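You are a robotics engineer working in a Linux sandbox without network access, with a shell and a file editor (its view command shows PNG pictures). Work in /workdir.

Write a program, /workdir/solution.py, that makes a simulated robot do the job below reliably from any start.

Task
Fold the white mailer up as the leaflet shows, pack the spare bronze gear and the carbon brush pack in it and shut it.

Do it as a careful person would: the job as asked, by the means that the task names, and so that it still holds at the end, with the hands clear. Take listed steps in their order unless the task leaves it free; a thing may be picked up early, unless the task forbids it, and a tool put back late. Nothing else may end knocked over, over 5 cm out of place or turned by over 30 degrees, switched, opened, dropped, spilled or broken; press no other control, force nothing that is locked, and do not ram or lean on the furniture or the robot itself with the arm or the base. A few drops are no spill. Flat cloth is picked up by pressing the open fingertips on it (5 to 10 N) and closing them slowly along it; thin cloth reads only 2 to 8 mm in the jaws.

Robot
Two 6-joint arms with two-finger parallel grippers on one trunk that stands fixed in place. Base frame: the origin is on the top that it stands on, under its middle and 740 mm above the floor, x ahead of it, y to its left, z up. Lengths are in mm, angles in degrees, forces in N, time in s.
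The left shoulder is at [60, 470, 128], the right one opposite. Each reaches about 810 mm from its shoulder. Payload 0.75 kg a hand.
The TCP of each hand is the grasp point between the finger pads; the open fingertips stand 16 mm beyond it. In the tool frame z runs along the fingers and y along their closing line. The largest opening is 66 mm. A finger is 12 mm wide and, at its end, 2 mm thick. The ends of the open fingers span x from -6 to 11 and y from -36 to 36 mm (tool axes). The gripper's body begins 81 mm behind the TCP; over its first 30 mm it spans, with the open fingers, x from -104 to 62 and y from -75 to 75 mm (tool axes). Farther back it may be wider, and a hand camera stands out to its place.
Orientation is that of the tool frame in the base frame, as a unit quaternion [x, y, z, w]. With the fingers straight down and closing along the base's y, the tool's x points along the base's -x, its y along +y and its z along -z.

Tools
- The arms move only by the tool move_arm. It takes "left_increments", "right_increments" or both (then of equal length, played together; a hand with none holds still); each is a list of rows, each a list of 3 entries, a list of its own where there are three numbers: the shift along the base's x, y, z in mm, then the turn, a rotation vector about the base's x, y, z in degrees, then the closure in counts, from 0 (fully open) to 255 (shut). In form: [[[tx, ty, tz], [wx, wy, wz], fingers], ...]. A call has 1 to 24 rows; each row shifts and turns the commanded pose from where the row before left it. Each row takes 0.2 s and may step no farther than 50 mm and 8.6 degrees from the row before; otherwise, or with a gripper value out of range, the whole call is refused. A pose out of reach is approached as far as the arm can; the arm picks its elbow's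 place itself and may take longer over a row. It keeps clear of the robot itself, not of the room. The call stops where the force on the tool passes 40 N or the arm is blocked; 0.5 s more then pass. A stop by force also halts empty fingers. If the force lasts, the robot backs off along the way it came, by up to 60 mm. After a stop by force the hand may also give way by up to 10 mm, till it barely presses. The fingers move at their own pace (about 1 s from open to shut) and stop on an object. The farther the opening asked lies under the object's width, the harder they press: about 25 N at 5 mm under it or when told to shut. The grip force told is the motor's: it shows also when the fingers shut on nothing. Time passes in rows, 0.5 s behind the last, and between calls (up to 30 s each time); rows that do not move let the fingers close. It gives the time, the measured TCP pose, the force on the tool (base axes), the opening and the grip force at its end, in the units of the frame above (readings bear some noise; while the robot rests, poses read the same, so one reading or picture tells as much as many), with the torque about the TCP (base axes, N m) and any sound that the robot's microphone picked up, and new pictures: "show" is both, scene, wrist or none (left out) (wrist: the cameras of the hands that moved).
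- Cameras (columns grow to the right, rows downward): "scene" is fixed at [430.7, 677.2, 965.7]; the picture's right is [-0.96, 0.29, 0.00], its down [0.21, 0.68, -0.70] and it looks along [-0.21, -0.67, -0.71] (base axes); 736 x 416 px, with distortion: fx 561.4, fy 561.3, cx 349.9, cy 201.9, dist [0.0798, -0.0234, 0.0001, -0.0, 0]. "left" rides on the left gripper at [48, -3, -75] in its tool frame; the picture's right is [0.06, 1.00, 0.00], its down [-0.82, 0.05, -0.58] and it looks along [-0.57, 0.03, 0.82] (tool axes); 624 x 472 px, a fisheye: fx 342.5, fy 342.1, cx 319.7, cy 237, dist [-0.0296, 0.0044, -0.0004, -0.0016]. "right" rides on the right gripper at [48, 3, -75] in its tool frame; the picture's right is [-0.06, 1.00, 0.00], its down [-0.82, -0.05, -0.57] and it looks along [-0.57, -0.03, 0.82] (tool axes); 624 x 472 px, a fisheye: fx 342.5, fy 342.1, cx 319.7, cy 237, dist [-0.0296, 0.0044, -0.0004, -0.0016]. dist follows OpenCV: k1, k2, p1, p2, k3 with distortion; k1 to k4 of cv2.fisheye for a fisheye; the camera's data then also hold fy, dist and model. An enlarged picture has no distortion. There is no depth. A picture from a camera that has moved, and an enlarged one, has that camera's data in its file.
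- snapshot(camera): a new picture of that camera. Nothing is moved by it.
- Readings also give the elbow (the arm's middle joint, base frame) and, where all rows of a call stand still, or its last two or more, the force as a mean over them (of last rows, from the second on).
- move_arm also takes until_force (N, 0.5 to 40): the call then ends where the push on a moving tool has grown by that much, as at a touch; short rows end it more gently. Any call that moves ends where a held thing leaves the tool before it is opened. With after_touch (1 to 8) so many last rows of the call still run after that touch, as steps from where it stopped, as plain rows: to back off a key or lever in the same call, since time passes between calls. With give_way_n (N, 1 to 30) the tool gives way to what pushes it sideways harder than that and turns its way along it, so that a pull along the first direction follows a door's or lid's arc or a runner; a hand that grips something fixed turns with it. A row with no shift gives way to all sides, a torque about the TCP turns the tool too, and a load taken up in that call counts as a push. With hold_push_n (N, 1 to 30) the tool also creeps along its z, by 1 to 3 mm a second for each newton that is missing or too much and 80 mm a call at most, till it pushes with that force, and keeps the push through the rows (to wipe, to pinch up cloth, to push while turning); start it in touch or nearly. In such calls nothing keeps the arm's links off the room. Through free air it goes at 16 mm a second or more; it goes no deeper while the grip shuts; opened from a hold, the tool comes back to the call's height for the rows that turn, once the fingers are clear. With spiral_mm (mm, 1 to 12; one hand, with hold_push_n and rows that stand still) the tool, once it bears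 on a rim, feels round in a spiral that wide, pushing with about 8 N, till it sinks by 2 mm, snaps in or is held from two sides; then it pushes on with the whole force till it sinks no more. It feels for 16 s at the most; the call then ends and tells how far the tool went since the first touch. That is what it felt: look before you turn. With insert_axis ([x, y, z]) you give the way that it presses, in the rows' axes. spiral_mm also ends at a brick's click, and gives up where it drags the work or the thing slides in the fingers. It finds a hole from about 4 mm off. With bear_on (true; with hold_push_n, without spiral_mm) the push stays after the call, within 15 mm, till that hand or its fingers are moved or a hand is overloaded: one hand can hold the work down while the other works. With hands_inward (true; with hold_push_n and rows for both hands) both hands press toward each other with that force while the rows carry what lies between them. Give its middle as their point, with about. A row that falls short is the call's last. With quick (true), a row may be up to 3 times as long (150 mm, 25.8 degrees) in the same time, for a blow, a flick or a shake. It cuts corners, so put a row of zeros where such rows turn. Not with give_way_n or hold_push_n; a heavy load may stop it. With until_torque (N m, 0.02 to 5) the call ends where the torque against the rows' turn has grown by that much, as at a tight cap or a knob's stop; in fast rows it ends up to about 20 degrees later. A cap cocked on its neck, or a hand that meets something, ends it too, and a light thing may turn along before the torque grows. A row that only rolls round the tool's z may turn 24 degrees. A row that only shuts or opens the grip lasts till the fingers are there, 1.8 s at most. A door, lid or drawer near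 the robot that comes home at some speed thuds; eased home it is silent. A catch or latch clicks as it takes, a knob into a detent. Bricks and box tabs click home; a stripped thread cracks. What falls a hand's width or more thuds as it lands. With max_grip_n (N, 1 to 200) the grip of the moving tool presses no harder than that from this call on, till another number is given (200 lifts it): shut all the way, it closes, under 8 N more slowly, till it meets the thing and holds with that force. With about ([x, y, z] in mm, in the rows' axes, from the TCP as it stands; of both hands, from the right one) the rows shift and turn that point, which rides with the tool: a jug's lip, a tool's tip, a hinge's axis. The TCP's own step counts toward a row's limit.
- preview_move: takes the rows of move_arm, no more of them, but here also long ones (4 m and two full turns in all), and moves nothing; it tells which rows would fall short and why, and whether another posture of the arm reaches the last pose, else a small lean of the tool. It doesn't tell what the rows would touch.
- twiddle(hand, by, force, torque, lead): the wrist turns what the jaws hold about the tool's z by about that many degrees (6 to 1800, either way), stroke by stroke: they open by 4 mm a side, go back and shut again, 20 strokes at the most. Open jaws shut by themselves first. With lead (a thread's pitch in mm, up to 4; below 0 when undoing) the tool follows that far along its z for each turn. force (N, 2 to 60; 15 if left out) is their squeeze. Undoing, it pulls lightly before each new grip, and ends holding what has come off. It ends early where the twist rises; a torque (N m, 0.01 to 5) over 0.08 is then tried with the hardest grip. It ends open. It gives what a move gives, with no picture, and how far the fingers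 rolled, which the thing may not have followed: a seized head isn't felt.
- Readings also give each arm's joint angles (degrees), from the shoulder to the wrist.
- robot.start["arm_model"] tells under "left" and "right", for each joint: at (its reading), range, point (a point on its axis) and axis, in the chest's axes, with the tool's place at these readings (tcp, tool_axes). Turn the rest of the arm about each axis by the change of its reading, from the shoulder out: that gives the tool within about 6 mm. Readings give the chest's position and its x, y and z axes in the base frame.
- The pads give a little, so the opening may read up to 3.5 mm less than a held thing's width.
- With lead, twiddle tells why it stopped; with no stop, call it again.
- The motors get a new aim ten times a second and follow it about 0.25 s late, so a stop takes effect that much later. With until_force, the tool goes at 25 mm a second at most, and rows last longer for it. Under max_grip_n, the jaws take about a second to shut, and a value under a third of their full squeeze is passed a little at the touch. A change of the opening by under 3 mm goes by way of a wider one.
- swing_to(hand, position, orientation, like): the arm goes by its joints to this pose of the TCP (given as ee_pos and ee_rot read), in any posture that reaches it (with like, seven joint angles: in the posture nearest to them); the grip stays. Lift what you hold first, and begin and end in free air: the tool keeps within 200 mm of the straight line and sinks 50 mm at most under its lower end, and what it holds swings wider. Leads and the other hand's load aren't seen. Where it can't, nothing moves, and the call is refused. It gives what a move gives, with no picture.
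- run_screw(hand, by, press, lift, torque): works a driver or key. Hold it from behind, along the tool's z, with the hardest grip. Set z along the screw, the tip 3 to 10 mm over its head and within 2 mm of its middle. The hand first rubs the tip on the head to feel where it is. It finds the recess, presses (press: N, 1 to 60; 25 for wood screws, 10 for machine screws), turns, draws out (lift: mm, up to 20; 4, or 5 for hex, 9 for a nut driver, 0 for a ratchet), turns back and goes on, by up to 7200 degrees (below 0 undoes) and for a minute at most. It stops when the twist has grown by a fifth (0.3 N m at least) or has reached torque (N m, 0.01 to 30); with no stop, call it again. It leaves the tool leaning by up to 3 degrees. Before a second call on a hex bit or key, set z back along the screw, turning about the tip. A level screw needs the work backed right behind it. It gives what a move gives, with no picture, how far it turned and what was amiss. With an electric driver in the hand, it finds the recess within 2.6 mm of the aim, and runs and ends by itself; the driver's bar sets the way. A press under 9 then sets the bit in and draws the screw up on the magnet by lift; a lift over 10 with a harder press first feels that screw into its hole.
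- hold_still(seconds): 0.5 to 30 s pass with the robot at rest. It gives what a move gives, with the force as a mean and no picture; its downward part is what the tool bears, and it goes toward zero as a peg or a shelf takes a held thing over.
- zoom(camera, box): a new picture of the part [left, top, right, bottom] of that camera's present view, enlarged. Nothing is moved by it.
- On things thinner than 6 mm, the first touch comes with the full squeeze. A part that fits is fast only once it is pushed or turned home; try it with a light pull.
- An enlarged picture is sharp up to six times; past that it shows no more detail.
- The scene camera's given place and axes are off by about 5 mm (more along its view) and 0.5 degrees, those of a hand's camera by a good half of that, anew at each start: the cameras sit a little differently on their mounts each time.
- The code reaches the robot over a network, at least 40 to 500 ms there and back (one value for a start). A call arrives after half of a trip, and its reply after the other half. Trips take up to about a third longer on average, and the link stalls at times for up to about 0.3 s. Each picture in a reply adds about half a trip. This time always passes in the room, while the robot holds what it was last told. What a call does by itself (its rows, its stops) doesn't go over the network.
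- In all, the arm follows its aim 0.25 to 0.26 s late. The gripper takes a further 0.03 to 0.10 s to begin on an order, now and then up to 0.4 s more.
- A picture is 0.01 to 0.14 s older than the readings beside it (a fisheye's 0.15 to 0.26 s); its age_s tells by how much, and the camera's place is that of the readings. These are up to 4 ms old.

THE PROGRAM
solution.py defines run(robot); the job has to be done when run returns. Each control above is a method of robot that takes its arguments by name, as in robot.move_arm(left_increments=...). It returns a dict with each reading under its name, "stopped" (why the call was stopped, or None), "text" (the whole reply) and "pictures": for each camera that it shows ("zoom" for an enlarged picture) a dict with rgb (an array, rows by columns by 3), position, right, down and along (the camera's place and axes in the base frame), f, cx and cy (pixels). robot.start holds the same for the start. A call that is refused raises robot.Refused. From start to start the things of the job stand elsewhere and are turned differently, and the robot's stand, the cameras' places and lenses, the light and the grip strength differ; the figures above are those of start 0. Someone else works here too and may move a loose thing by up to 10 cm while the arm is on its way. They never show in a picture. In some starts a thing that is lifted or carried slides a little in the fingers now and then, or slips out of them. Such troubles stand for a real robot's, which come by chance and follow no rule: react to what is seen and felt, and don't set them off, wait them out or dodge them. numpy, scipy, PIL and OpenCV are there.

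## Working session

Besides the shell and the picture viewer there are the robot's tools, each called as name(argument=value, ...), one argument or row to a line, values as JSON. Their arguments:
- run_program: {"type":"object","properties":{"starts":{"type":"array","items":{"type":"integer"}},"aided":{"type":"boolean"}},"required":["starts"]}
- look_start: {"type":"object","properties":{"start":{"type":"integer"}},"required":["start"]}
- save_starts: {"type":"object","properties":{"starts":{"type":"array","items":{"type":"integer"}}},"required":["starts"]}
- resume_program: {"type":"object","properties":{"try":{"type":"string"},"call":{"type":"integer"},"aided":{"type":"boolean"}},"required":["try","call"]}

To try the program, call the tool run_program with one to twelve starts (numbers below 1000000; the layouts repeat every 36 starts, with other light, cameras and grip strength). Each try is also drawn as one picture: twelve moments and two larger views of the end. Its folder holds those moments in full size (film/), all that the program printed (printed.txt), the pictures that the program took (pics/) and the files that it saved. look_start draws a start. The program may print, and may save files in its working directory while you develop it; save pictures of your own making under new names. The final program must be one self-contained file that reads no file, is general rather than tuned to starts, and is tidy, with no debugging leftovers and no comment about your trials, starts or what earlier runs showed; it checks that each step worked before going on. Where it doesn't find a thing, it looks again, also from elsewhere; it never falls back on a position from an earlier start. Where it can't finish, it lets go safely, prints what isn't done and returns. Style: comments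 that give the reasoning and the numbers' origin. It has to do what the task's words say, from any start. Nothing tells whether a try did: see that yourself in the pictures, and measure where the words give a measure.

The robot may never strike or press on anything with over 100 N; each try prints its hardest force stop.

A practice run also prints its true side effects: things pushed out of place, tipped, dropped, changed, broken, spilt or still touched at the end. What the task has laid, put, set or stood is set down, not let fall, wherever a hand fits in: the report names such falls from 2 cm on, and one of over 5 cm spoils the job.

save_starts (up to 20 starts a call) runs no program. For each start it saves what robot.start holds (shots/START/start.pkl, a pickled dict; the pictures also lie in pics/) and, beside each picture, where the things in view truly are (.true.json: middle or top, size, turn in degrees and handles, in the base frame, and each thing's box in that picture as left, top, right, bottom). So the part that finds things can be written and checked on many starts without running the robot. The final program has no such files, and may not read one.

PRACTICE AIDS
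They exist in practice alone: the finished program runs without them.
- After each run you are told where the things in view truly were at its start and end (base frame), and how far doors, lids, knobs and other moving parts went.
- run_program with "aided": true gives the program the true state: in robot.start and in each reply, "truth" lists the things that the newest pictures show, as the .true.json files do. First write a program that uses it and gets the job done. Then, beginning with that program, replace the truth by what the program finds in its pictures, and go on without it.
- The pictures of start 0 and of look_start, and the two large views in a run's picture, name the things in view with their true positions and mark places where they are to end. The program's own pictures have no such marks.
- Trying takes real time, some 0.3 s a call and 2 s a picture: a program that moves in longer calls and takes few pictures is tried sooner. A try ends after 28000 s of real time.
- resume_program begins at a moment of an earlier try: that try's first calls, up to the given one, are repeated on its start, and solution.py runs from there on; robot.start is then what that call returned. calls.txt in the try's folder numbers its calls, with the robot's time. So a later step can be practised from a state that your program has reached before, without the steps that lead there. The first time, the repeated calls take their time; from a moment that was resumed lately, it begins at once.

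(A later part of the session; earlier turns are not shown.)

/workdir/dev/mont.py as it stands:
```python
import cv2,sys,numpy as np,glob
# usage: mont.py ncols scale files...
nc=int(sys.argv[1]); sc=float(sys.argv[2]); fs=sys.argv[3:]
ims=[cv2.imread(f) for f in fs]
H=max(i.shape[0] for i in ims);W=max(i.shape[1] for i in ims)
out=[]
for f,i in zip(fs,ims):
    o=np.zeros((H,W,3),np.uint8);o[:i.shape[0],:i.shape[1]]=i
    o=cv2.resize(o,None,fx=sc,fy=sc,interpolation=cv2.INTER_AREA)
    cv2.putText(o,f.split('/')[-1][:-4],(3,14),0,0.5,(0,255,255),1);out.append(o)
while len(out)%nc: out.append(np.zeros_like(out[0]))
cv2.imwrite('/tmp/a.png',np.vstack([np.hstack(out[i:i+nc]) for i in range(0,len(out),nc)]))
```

```bash
cd /workdir; for s in 75 78 86; do echo == $s; L=runs/075_start$s/log.txt; n=$(grep -n "checkpoint left_ears" $L | tail -1 | cut -d: -f1); sed -n "$((n-3)),$((n+4))p" $L | grep -v " see " | cut -c1-230; done; echo == 79; grep -B4 -A5 "heard" runs/075_start79/log.txt | cut -c1-150
```

```text
== 75
#199 match left 182/209 ok (224.5,4.3) y89.6 sd[1.2 1. ] front=60~1 back=73~1 lid=4~1 fe+=93~1 be+=86~1 w+=-6~1 fe-=92~1 be-=89~1 w-=11~1 | 
#199 match right 169/207 ok (225.1,3.5) y89.8 sd[0.8 0.8] front=60~0 back=72~0 lid=4~1 fe+=93~1 be+=86~1 w+=-5~1 fe-=92~1 be-=89~1 w-=11~1 | 
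== checkpoint left_ears call 200 400s M(221,3) y91 back=71 front=54 be-=85 fe-=88 w-=12 be+=82 fe+=89
#201 421s/826 R[-175.1  -20.    67.7] e[-0.   0.  -0.8] F[-8  4 -2] | 
#202 424s/830 L[56.5  1.8 68.9] e[-0.6 -0.6 -1.6] F[7 6 2] w57.0 | front=59
#203 428s/835 L[58.5 16.3 39.9] e[ 1.3  7.7 -4.9] F[-2  1 23] w12.2 | front=93 fe+=78 back=66 be+=78
#204 429s/838 R[-179.7  -24.7   22.7] e[-0.9  0.3  0.2] F[ 1 -1  5] | 
== 78
#184 match left 186/212 ok (224.6,6.4) y88.5 sd[1.2 1. ] front=60~1 back=71~1 lid=3~1 fe+=94~1 be+=86~1 w+=-6~1 fe-=93~1 be-=90~1 w-=11~1 | 
#184 match right 186/217 ok (225.3,5.9) y88.7 sd[0.8 0.8] front=60~0 back=71~0 lid=3~1 fe+=94~1 be+=85~1 w+=-5~1 fe-=93~1 be-=90~1 w-=10~1 | 
== checkpoint left_ears call 185 376s M(223,8) y89 back=70 front=56 be-=85 fe-=88 w-=11 be+=83 fe+=89 flap=-7
#186 397s/778 R[-173.7  -19.    68.7] e[1.4 1.  0.2] F[-7  5 -2] | 
#187 400s/781 L[57.   3.9 69.3] e[-0.1  0.6 -1.4] F[8 6 2] w57.0 | front=59
#188 404s/785 L[59.  15.4 38.4] e[ 1.9  6.8 -6.3] F[-2  1 23] w11.6 | M(224,7,2) y88 t0 front=93 fe+=77 back=65 be+=78
#189 405s/788 R[-179.4  -24.3   20.9] e[-0.6  0.7 -1.6] F[ 1 -1  4] | M(224,7,2) y88 t1
== 86
#173 match left 180/205 ok (220.4,6.1) y90.1 sd[1.2 1. ] front=60~1 back=72~1 fe+=94~1 be+=88~1 w+=-3~1 fe-=94~1 be-=91~1 w-=7~1 | 
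#173 match right 187/200 ok (220.6,5.4) y90.2 sd[0.8 0.9] front=60~0 back=71~0 fe+=95~1 be+=88~1 fe-=94~1 be-=91~1 w-=6~1 | 
== checkpoint left_ears call 174 395s M(219,9) y90 back=70 front=57 be-=87 fe-=90 w-=11 be+=84 fe+=90
#175 417s/860 R[-174.4  -19.7   68. ] e[ 0.7  0.3 -0.5] F[-6  5 -2] | 
#176 420s/864 L[56.8  2.8 70.2] e[-0.3 -0.5 -0.5] F[8 5 3] w57.0 | front=60
#177 424s/869 L[59.1  7.5 42. ] e[ 2.  -1.  -2.8] F[ 0  0 25] w10.8 | M(219,9,2) y90 t1 front=87 fe+=80 o+=1 back=85 be+=86
#178 426s/872 R[-179.4  -24.7   22.4] e[-0.6  0.3 -0.2] F[1 0 5] | M(219,9,2) y90 t0
== 79
== checkpoint or call 220 454s M(223,8) y89 back=85 front=82 be-=90 fe-=93 i-=44 w-=11 o-=90 t-=88 be+=83 fe+=77
   ! stopped in row 3 (right hand): the held thing left the tool; the commanded pose is now the measured one
#222 457s/921 R[-70.3 -23.8  18.8] e[0.9 1.2 1.7] F[-9  4  0] w28.3 L[60.8  6.4 42.5] e[ 3.2 -1.9 -2.3] F[-3 -3 20] w12.0 | i-=69 fe+=76 t-=89 o-=89 f
== checkpoint pr call 222 457s M(223,8) y89 back=85 front=82 be-=89 fe-=89 i-=69 w-=11 o-=89 t-=89 be+=82 fe+=76
   ! heard: click
   ! stopped in row 2 (right hand): the held thing left the tool; the commanded pose is now the measured one
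#224 460s/927 R[-77.1 -25.   11.7] e[ 0.4 -0.  -1.3] F[-10   5   0] w17.4 L[61.2  6.5 42.4] e[ 3.6 -1.8 -2.3] F[ 0  0 21] w12.2 | M(223,8,2) y90 t1 i-
#225 461s/930 R[-77.7 -25.    9.9] e[ 0.3 -0.   1.9] F[ 2 -1 15] w8.4 | M(223,8,2) y90 t0 fe+=74 t-=82 o-=90 be+=81
#226 464s/935 R[-77.3 -25.4  20.7] e[ 0.7 -0.4 10.7] F[-6  3 28] w8.6 | M(223,8,1) y90 t0 i-=97 t-=83 fe-=90 front=83
#227 466s/941 R[-77.4 -25.1  12.1] e[ 0.6 -0.1  6.1] F[-4  1 19] w8.4 | M(223,8,2) y90 t0 i-=96 fe+=73 t-=85
```

```bash
cd /workdir; for s in 74:247 83:278 86:267 73:220; do echo == $s; L=runs/075_start${s%:*}/log.txt; grep -B7 "side_wall call ${s#*:}" $L | grep -E "doubt|match" | cut -c1-230; done; echo; grep -B12 "NOTE the left side wall the mailer" runs/075_start73/log.txt | cut -c1-220
```

```text
== 74:247
   doubt front [84, 50, 60, 70, 80, 90] [  0 -58 -34 -23   0  -6]
   doubt back [85, 50, 60, 70, 80, 90] [  -6 -136 -118  -12  -10    0]
   doubt outer- top- inner- [89, 0, 8, 30, 50, 48, 55, 70, 89] [  0 -78 -84 -76 -76 -73 -32 -34  -6]
#246 match left 141/176 ok (220.4,4.9) y88.6 sd[1.2 1. ] front=84~0 back=84~0 fe+=94~1 be+=86~1 w+=-4~1 fe-=90~0 be-=89~0 o-=90~7 t-=83~7 i-=97~7 w-=7~1 | 
#246 match right 118/181 ok (220.4,4.2) y88.4 sd[0.9 0.9] front=83~0 back=84~0 fe+=94~1 be+=86~1 w+=-3~1 fe-=90~0 be-=89~0 o-=79~1 t-=91~5 i-=99~5 w-=7~1 | 
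== 83:278
   doubt front [86, 50, 60, 70, 80, 90] [   0 -135  -79  -20   -2  -13]
   doubt back [83, 50, 60, 70, 80, 90] [ -2 -90 -85 -86   0 -17]
   doubt outer+ top+ inner+ [89, 0, 8, 30, 50, 48, 55, 70, 89] [   0  -89  -88 -122 -114 -132  -74  -23   -4]
#277 match left 138/191 ok (222.7,0.2) y88.9 sd[1.1 1.3] front=85~1 back=84~0 fe+=89~0 be+=89~0 o+=78~1 t+=89~5 i+=99~5 fe-=89~0 be-=90~0 o-=87~1 t-=86~5 i-=88~4 w-=9~0 | 
#277 match right 98/133 ok (223.3,2.3) y89.2 sd[0.8 0.8] front=86~0 back=85~0 fe+=90~0 be+=90~0 o+=78~1 t+=90~5 i+=97~5 fe-=89~0 be-=90~0 o-=87~1 t-=87~4 i-=86~4 w-=9~0 | 
== 86:267
   doubt front [87, 50, 60, 70, 80, 90] [ -38 -150  -84   -4    0  -38]
   doubt back [86, 50, 60, 70, 80, 90] [ -18 -138  -94 -102    0   -2]
   doubt outer+ top+ inner+ [89, 0, 8, 30, 50, 48, 55, 70, 89] [  0 -83 -87 -78 -82 -94 -77 -26  -2]
#266 match left 140/181 ok (222.9,0.9) y88.5 sd[1.1 1.2] front=85~1 back=84~0 fe+=89~0 be+=90~0 o+=78~1 t+=87~6 i+=97~7 fe-=90~0 be-=89~0 o-=88~1 t-=82~5 i-=87~3 w-=6~0 | 
#266 match right 85/130 ok (222.7,2.6) y88.6 sd[0.8 0.9] front=85~0 back=84~0 fe+=89~0 be+=90~0 o+=78~1 t+=89~6 i+=96~7 fe-=90~0 be-=90~0 o-=88~1 t-=83~4 i-=86~3 w-=6~0 | 
== 73:220
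   doubt front [85, 50, 60, 70, 80, 90] [  0 -16 -18  -8  -6 -11]
   doubt back [82, 50, 60, 70, 80, 90] [  -1 -115  -88    0   -8   -1]
   doubt outer- top- inner- [89, 0, 8, 30, 50, 48, 55, 70, 89] [  0 -74 -76 -87 -86 -98 -60 -36  -4]
#219 match left 140/179 ok (224.5,3.4) y89.7 sd[1.2 1.1] front=83~0 back=83~0 fe+=93~1 be+=85~1 w+=-3~1 fe-=90~1 be-=90~0 o-=92~6 t-=81~6 i-=93~5 w-=8~1 | 
#219 match right 112/154 ok (225.3,2.9) y89.7 sd[0.9 0.9] front=83~0 back=82~0 fe+=93~1 be+=85~1 fe-=89~0 be-=90~0 o-=88~1 t-=83~4 i-=90~3 w-=8~1 | 

#231 499s/1025 L[121.6 -23.6  60.7] e[ 2.8  1.4 -4.5] F[10  6  0] | M(228,4,2) y90 t0 t-=92 i-=87 o+=15 t+=42 i+=13
#232 501s/1030 L[179.1 -24.6  22.4] e[ 0.3  0.4 -0.1] F[-1 -3  4] | back=84 o+=2 t+=17 i+=0
   doubt inner+ [0, 0, 15, 30, 45, 60] [-19 -22   0  -2  -3 -14]
#234 match left 36/61 BAD (226.6,2.3) y89.6 sd[1.8 1.8] front=83~0 back=82~0 fe+=93~1 be+=85~1 i+=18~7 w+=-3~1 fe-=90~0 be-=90~0 o-=89~1 t-=84~4 i-=90~3 w-=8~1 | t-=93 i-=86
   search scene 98.0 [240.   12.   98.8]
#235 match scene 285/323 ok (228.0,3.6) y90.5 sd[0.9 1.2] front=83~0 back=82~0 fe+=93~1 be+=85~1 o+=8~3 t+=4~4 w+=-4~1 fe-=89~0 be-=89~0 o-=89~1 t-=85~4 i-=90~3 w-=8~0 | front=84
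   doubt inner+ [2, 0, 15, 30, 45, 60] [  0  -4  -7  -8 -14 -22]
#235 match left 34/58 BAD (227.9,2.9) y90.5 sd[0.9 1.2] front=83~0 back=82~0 fe+=93~1 be+=85~1 o+=4~3 t+=9~4 i+=9~7 w+=-4~1 fe-=89~0 be-=90~0 o-=89~1 t-=85~4 i-=89~3 w-=8~0 | 
   search left 18.0 [296.  -60.  101.8]
#235 match left 8/71 BAD (291.0,-60.5) y100.2 sd[8. 8.] front=83~0 back=82~0 fe+=93~1 be+=85~1 w+=-3~1 fe-=90~0 be-=90~0 o-=89~1 t-=84~4 i-=90~3 w-=8~1 | 
   doubt inner+ [0, 0, 15, 30, 45, 60] [-31 -36 -30 -25 -15   0]
#235 match left 28/70 BAD (297.0,-63.1) y102.1 sd[8. 8.] front=83~0 back=82~0 fe+=93~1 be+=85~1 i+=56~7 w+=-3~1 fe-=90~0 be-=90~0 o-=89~1 t-=84~4 i-=90~3 w-=8~1 | 
NOTE the left side wall the mailer is not to be seen
```

```bash
cd /workdir; awk '/right_side_wall call 272/{f=1} f' runs/075_start74/log.txt | grep -v doubt | head -18 | cut -c1-170; echo; awk '/right_side_wall call 240/{f=1} f' runs/075_start87/log.txt | grep -v doubt | head -19 | cut -c1-170
```

```text
== checkpoint right_side_wall call 272 557s M(229,4) y90 back=85 front=85 be-=89 fe-=89 i-=92 w-=11 o-=90 t-=88 be+=64 fe+=69
#273 570s/1137 L[175.9 -20.6  69. ] e[ 0.8 -0.6  0.5] F[ 8  5 -2] | 
#274 574s/1140 R[-57.1   4.5  78.8] e[-1.   1.  -0.8] F[-7  5  2] w44.7 | 
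#275 576s/1144 R[-58.6   3.8  59.4] e[-2.4  0.2 -5.1] F[ 0  1 23] w44.9 | t-=95 i-=84
#276 577s/1146 L[178.6 -25.2  22.5] e[-0.2 -0.2 -0.1] F[-3 -1  5] | 
#278 match left 40/53 ok (220.6,0.8) y89.6 sd[1.1 1. ] front=85~0 back=85~0 fe+=94~1 be+=86~1 o+=6~1 i+=-3~4 w+=-3~1 fe-=90~0 be-=90~0 o-=87~1 t-=83~5 i-=90~5 w-=7~0 | 
#279 582s/1157 L[183.4 -26.2  25.3] e[-0.4 -1.2  1.6] F[-6 -7 -4] | 
#280 584s/1162 L[169.3 -31.7  41.7] e[ 9.7 -6.7 -2.2] F[12  1 -4] | M(231,2,2) y88 t0 i+=12 t+=10 o+=-0 be-=90
   ! stopped in row 7 (left hand): the force on the tool passed its limit at 40 N (the readings are from after the stop); the commanded pose is now the measured one
#281 587s/1167 L[131.8 -31.9  63.8] e[0. 0. 0.] F[0 1 1] w21.8 | M(231,1,2) y88 t0 i+=94 t+=0 i-=85
NOTE the left side wall stopped in row 7 (left hand): the force on the tool passed its limit at 40 N (the readings are from after the stop); the commanded pose is now the
#282 588s/1170 L[131.1 -32.   66.5] e[-0.7 -0.2  2.7] F[-1  1 -2] w23.9 | i+=48
#283 589s/1172 R[-58.2   0.6  60.3] e[ 0.1 -0.3  0.5] F[ 1  0 -4] w44.7 | 
#284 592s/1174 L[179.  -31.2 131. ] e[-0.5 -2.1  3.4] F[-1 -1 -8] w37.9 | 
#285 594s/1177 L[189.2 -31.7 131.4] e[-0.8 -0.5  0.5] F[ 7  5 -4] w37.9 | 
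#286 596s/1179 R[-119.9  -25.   103.9] e[ 2.1 -2.3  6.3] F[ 8 -8 -6] w58.7 | 
#287 600s/1183 R[-189.4  -25.3  104.5] e[ 0.6 -0.3  0.6] F[-7  6 -4] w58.7 | 
#288 602s/1185 L[159.3 -20.2  96.1] e[-0.7 -0.2  1.1] F[ 0 -2  5] R[-159.8  -19.2   95.4] e[0.2 0.8 0.4] F[-1  0  4] | 

== checkpoint right_side_wall call 240 535s M(217,5) y90 back=82 front=86 be-=89 fe-=89 i-=95 w-=11 o-=90 t-=84 be+=79 fe+=78
#241 549s/1028 L[175.8 -20.4  67.5] e[ 0.7 -0.4 -1.1] F[ 7  6 -2] | 
#242 553s/1031 R[-57.9   4.2  78.4] e[-1.8  0.6 -1.2] F[-6  5  2] w44.5 | 
#243 555s/1034 R[-58.1   3.7  59.8] e[-2.   0.1 -4.8] F[ 0  2 24] w44.8 | t-=89 i-=90
#244 557s/1037 L[179.7 -24.2  22. ] e[ 0.9  0.8 -0.5] F[-1  0  5] | t-=90 i-=89
#246 match left 48/64 ok (222.6,5.0) y89.8 sd[1. 1.] front=85~0 back=84~0 fe+=94~1 be+=87~1 fe-=90~0 be-=90~0 o-=87~1 t-=80~5 i-=91~3 w-=8~0 | t-=91 i-=88
#247 561s/1048 L[173.8 -24.8  16.9] e[0.  0.2 0.3] F[7 5 2] | t-=92 back=84 i-=87
#248 563s/1050 L[173.6 -25.1   8.2] e[-0.2 -0.1  1.2] F[-1 -3 13] | t-=94 i-=86
#249 565s/1053 L[173.3 -25.8   7.9] e[ 6.5 -0.8  0.6] F[19 10 14] | t-=95 i-=85
#250 567s/1057 L[169.1 -25.6  14.9] e[ 2.8 -0.6 -0.4] F[ 3  0 -9] | o+=3 t+=2 back=85 i+=1
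#251 570s/1064 L[121.4 -24.7  60.5] e[ 2.6  0.3 -4.5] F[ 9  6 -2] | M(218,5,2) y89 t0 o+=14 t+=35 i+=22
#252 573s/1068 L[178.5 -24.9  22.6] e[-0.4  0.1  0. ] F[ 0 -2  5] | o+=3 t+=13 i+=7
#254 match left 36/58 ok (223.9,5.1) y89.5 sd[1.1 1.2] front=85~0 back=84~0 fe+=94~1 be+=86~1 t+=3~4 i+=20~4 fe-=90~0 be-=90~0 o-=87~1 t-=80~5 i-=91~3 w-=8~0 | 
#255 578s/1079 L[183.7 -25.   23.4] e[-0.1 -0.  -0. ] F[-6 -8 -3] | 
#256 581s/1084 L[159.4 -25.7  44.9] e[-0.2 -0.7  1.3] F[ 1  0 -7] | o+=6 t+=16 i+=8
#257 583s/1089 L[146.9 -25.4  30.8] e[ 0.4 -0.4  0.2] F[ 0 -3  5] w24.7 | o+=11 t+=22 i+=13
#258 585s/1091 L[154.3 -26.2  25.4] e[ 0.3 -1.2 -0.6] F[-3 -2  2] w13.7 | t+=20 i+=12
#259 586s/1094 L[153.4 -24.7  25.3] e[-0.6  0.3 -0.7] F[-3 -2 -1] w1.9 | M(217,5,2) y90 t0 o+=9 t+=25 i+=19
#260 589s/1100 L[ 73.3 -24.6  79.5] e[0.3 0.4 1. ] F[14  7  1] w1.9 | M(218,5,2) y90 t0 fe+=90 o+=90 t+=13 i+=4 i-=84 be+=90
```

```bash
cd /workdir; awk '/left_side_wall call 286/{f=1} f' runs/075_start87/log.txt | grep -E "checkpoint|NOTE|spot|!|match|doubt" | cut -c1-210; awk '/checkpoint wings/{f=1} f' runs/075_start87/log.txt | head -9 | cut -c1-200; awk '/checkpoint wings/{f=1} f' runs/075_start83/log.txt | head -8 | cut -c1-200
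```

```text
== checkpoint left_side_wall call 286 634s M(217,4) y90 back=85 front=85 be-=89 fe-=89 i-=84 w-=11 o-=90 t-=95 be+=89 fe+=89 i+=95 o+=90 t+=84
   spot right brush pack [ 167.  -322.    52.1] 0.67 gear [ 248. -337.    0.] 1.00
   spot right gear [227.  33.   0.] 1.00
#308 match left 150/175 ok (223.1,6.0) y90.5 sd[1.1 1. ] front=85~0 back=87~0 fe+=89~0 be+=90~0 o+=87~1 t+=81~4 i+=88~3 fe-=90~0 be-=90~0 o-=87~1 t-=82~4 i-=88~3 w-=8~0 | 
#308 match right 121/145 ok (223.2,6.4) y90.6 sd[0.8 0.9] front=85~0 back=87~0 fe+=89~0 be+=90~0 o+=87~1 t+=81~4 i+=87~3 fe-=90~0 be-=90~0 o-=87~1 t-=83~4 i-=88~3 w-=8~0 | 
== checkpoint gear call 309 682s M(218,7) y91 back=85 front=85 be-=89 fe-=89 i-=84 w-=11 o-=90 t-=95 be+=89 fe+=89 i+=95 o+=90 t+=84
   spot right brush pack [ 164.  -321.    51.3] 1.00
   spot right brush pack [226.  -21.   -0.4] 1.00 gear [227.  32.   0.] 1.00
#331 match left 153/178 ok (222.9,5.9) y90.4 sd[1. 1.] front=85~0 back=87~0 fe+=89~0 be+=90~0 o+=87~1 t+=81~4 i+=87~3 fe-=90~0 be-=90~0 o-=87~1 t-=83~3 i-=87~3 w-=8~0 | 
#331 match right 125/155 ok (223.1,6.2) y90.4 sd[0.8 0.8] front=85~0 back=87~0 fe+=89~0 be+=90~0 o+=87~1 t+=81~4 i+=87~2 fe-=89~0 be-=90~0 o-=87~0 t-=83~3 i-=87~2 w-=8~0 | 
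== checkpoint brush_pack call 332 723s M(218,7) y90 back=85 front=85 be-=89 fe-=89 i-=84 w-=11 o-=90 t-=95 be+=89 fe+=89 i+=95 o+=90 t+=84
== checkpoint f call 342 757s M(216,5) y89 back=85 front=85 be-=89 fe-=89 i-=84 w-=-4 o-=90 t-=95 lid=3 be+=89 fe+=89 i+=95 o+=90 t+=84 flap=68
== checkpoint v call 346 774s M(219,8) y91 back=85 front=85 be-=89 fe-=89 i-=84 w-=172 o-=90 t-=95 lid=3 be+=89 fe+=89 i+=95 o+=90 t+=84 flap=68
   doubt lid [-1, -20, 0, 20, 40, 60, 80, 100] [  0 -58  -2 -36 -85 -95 -90 -62]
   doubt flap [68, -20, 0, 20, 40, 60, 80, 100, 120, 140] [ 0 -4 -4 -4 -4 -4 -4 -4 -6 -5]
   doubt wing+ [95, -20, 0, 20, 40, 60, 80, 100, 120, 140] [  0 -42 -32 -16 -18  -8  -7  -6  -6  -6]
   doubt wing- [95, -20, 0, 20, 40, 60, 80, 100, 120, 140] [  0 -40 -37 -33 -22 -11 -12  -6  -8 -14]
#356 match left 126/139 ok (227.6,1.7) y86.2 sd[1.2 1. ] front=85~0 back=87~0 flap=68~7 fe+=89~0 be+=90~0 o+=87~0 t+=82~3 i+=87~2 w+=97~3 fe-=89~0 be-=90~0 o-=87~0 t-=83~3 i-=87~2 w-=95~7 | 
#356 match right 134/151 ok (227.7,2.1) y86.2 sd[0.8 0.9] front=85~0 back=87~0 flap=68~7 fe+=89~0 be+=90~0 o+=87~0 t+=82~3 i+=87~2 w+=97~3 fe-=89~0 be-=90~0 o-=87~0 t-=84~3 i-=86~2 w-=103~2 | 
== checkpoint wings call 357 794s M(222,3) y86 back=85 front=85 be-=89 fe-=89 i-=84 w-=104 o-=90 t-=95 be+=89 fe+=89 i+=95 w+=96 o+=90 t+=84 flap=68
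== checkpoint p call 359 816s M(222,2) y86 back=85 front=85 be-=89 fe-=89 i-=84 w-=103 o-=90 t-=95 be+=90 fe+=90 i+=90 w+=96 o+=90 t+=89 flap=68
== checkpoint q call 363 823s M(223,1) y87 back=91 front=85 be-=89 fe-=89 i-=84 w-=103 o-=90 t-=95 lid=42 be+=90 fe+=90 i+=90 w+=96 o+=90 t+=89 flap=112
== checkpoint r call 365 827s M(223,1) y87 back=91 front=85 be-=89 fe-=89 i-=84 w-=103 o-=90 t-=95 lid=64 be+=89 fe+=90 i+=90 w+=96 o+=90 t+=89 flap=113
   ! stopped in row 13 (right hand): the force on the tool passed its limit at 50 N (the readings are from after the stop); the commanded pose is now the measured one
NOTE the lid stopped in row 13 (right hand): the force on the tool passed its limit at 50 N (the readings are from after the stop); the commanded pose is now the measured one
   doubt lid [-2, -20, 0, 20, 40, 60, 80, 100] [-18 -19 -18 -24   0 -27 -28 -24]
   doubt flap [67, -20, 0, 20, 40, 60, 80, 100, 120, 140] [-29 -40 -64   0 -50 -34 -30 -46 -32 -52]
   doubt wing+ [97, -20, 0, 20, 40, 60, 80, 100, 120, 140] [  0  -4 -20 -19 -37 -22 -25 -13 -39 -22]
   doubt wing- [102, -20, 0, 20, 40, 60, 80, 100, 120, 140] [-17 -29 -46 -49 -52 -35 -26   0 -14  -4]
#376 match left 119/172 ok (237.2,-3.8) y88.6 sd[1.2 1.1] front=85~0 back=87~0 lid=38~1 flap=20~7 fe+=89~0 be+=90~0 o+=87~0 t+=82~3 i+=86~2 w+=100~2 fe-=89~0 be-=90~0 o-=87~0 t-=84~3 i-=86~2 w-=100~7 | 
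#376 match right 79/161 BAD (236.5,-2.6) y88.4 sd[1.2 1.1] front=85~0 back=87~0 lid=39~1 flap=33~7 fe+=89~0 be+=90~0 o+=87~0 t+=82~3 i+=86~2 w+=102~2 fe-=89~0 be-=90~0 o-=87~0 t-=84~3 i-=86~2 w-=99~7 | 
== checkpoint lid call 376 851s M(226,2) y88 back=91 front=85 be-=89 fe-=89 i-=84 w-=103 o-=90 t-=95 lid=30 be+=89 fe+=90 i+=90 w+=96 o+=90 t+=89 flap=68
== checkpoint wings call 357 794s M(222,3) y86 back=85 front=85 be-=89 fe-=89 i-=84 w-=104 o-=90 t-=95 be+=89 fe+=89 i+=95 w+=96 o+=90 t+=84 flap=68
#358 813s/1491 L[88.6 10.3 81.1] e[-0.4 -1.7  0.6] F[3 5 4] w55.1 R[ -5.9  80.3 121.9] e[-0.9 -0.4  0.2] F[ 2 -1  5] | lid=-0
#359 816s/1495 L[81.3 13.4 62.5] e[ 2.3  1.4 -4. ] F[ 0  0 25] w55.1 | M(222,2,1) y86 t0 t+=89 i+=90
== checkpoint p call 359 816s M(222,2) y86 back=85 front=85 be-=89 fe-=89 i-=84 w-=103 o-=90 t-=95 be+=90 fe+=90 i+=90 w+=96 o+=90 t+=89 flap=68
#360 820s/1508 R[ -3.8 -17.8 114.9] e[1.2 1.  2. ] F[-13   4  -3] w54.3 | M(223,1,1) y87 t0 back=91 lid=39 flap=71
#361 see zoom | 
#362 823s/1520 R[ -5.  -15.8 103.6] e[-0.  -6.3  1.9] F[-13   5   0] w35.3 | lid=43 flap=112
#363 see zoom | 
== checkpoint q call 363 823s M(223,1) y87 back=91 front=85 be-=89 fe-=89 i-=84 w-=103 o-=90 t-=95 lid=42 be+=90 fe+=90 i+=90 w+=96 o+=90 t+=89 flap=112
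== checkpoint wings call 374 786s M(223,2) y88 back=85 front=85 be-=89 fe-=89 i-=84 w-=104 o-=90 t-=95 lid=4 be+=89 fe+=89 i+=94 w+=95 o+=90 t+=85 flap=66
#375 804s/1508 L[88.9 10.8 81. ] e[-0.1 -1.2  0.5] F[4 5 4] w54.7 R[ -4.3  82.6 120.6] e[ 0.7  1.1 -1.3] F[ 2 -1  5] | lid=-1
#376 806s/1512 L[81.5 13.8 63. ] e[ 2.5  1.8 -3.5] F[ 1  0 23] w54.7 | M(223,2,2) y88 t0 t+=94 i+=85
== checkpoint p call 376 806s M(223,2) y88 back=85 front=85 be-=89 fe-=89 i-=84 w-=104 o-=90 t-=95 be+=89 fe+=89 i+=85 w+=95 o+=90 t+=94 flap=66
#377 810s/1524 R[ -3.7 -17.2 114.1] e[1.3 0.4 1.2] F[-15   4  -2] w54.1 | M(224,2,1) y89 t0 back=91 lid=39 flap=71
#378 see zoom | 
#379 814s/1535 R[ -6.  -15.8 104. ] e[-1.  -7.5  2.4] F[-6  1  2] w35.4 | lid=43 flap=110
#380 see zoom | 
```

```bash
cd /workdir; awk '/checkpoint q call/{f=1} f' runs/075_start87/log.txt | head -10 | cut -c1-200; ls runs/075_start87/pics/*zoom.png | tail -5; python3 dev/mont.py 2 0.75 $(ls runs/075_start87/pics/*zoom.png | tail -4); grep -A14 "checkpoint q" runs/071_*/log.txt | cut -c1-170 | head -12
```

```text
== checkpoint q call 363 823s M(223,1) y87 back=91 front=85 be-=89 fe-=89 i-=84 w-=103 o-=90 t-=95 lid=42 be+=90 fe+=90 i+=90 w+=96 o+=90 t+=89 flap=112
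#364 827s/1532 R[ -5.4 -27.6  77. ] e[-0.4 -6.8  1.6] F[-15   9   1] w35.3 | lid=64
#365 see zoom | 
== checkpoint r call 365 827s M(223,1) y87 back=91 front=85 be-=89 fe-=89 i-=84 w-=103 o-=90 t-=95 lid=64 be+=89 fe+=90 i+=90 w+=96 o+=90 t+=89 flap=113
   ! stopped in row 13 (right hand): the force on the tool passed its limit at 50 N (the readings are from after the stop); the commanded pose is now the measured one
#366 831s/1545 R[ -2.8 -19.6 108. ] e[0. 0. 0.] F[-13   6  -3] | M(225,2,1) y88 t0 lid=33 flap=87
NOTE the lid stopped in row 13 (right hand): the force on the tool passed its limit at 50 N (the readings are from after the stop); the commanded pose is now the measured one
#367 832s/1548 L[81.7 13.2 62.7] e[-0.1 -0.   0.3] F[ 2  1 -4] w55.1 | 
#368 833s/1551 R[ -1.9 -21.1 111. ] e[ 0.9 -1.5  2.8] F[-2  1 -4] | M(226,2,1) y88 t0 flap=85
#369 836s/1557 R[ -4.3 -24.2 195.9] e[ 2.3 -3.6  6.8] F[-16   6  -7] | lid=30 flap=68
runs/075_start87/pics/379_zoom.png
runs/075_start87/pics/405_zoom.png
runs/075_start87/pics/410_zoom.png
runs/075_start87/pics/412_zoom.png
runs/075_start87/pics/414_zoom.png
== checkpoint q call 295
#296 537s/194 R[ -5.7 -29.1  76. ] e[-0.7 -6.8  0.5] F[-16  10   1] w34.9 | fe-=89 lid=67 flap=108
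#297 see zoom | 
== checkpoint r call 297
#298 540s/206 R[ -3.3 -41.9  61.3] e[1.7 5.  0.8] F[ 3  0 14] | front=84 lid=92 flap=88
#299 see zoom | 
== checkpoint s call 299
#300 543s/214 R[ -3.7 -44.3 134.3] e[1.3 2.7 0.5] F[ 3 -1 -6] | 
#301 545s/222 R[-150.2  -22.4  129.1] e[-0.2 -2.4 -0.9] F[ 9 -6  1] | o-=90
#302 547s/225 L[78.8 12.4 91.9] e[-0.2  0.4  0.4] F[ 1  0 -8] w55.0 | M(216,6,1) y91 t0 o+=90
#303 550s/228 L[149.9 -19.   94.2] e[-0.1  1.  -0.8] F[ 6  6 -2] | be-=89 i-=85
#305 see zoom | 
```

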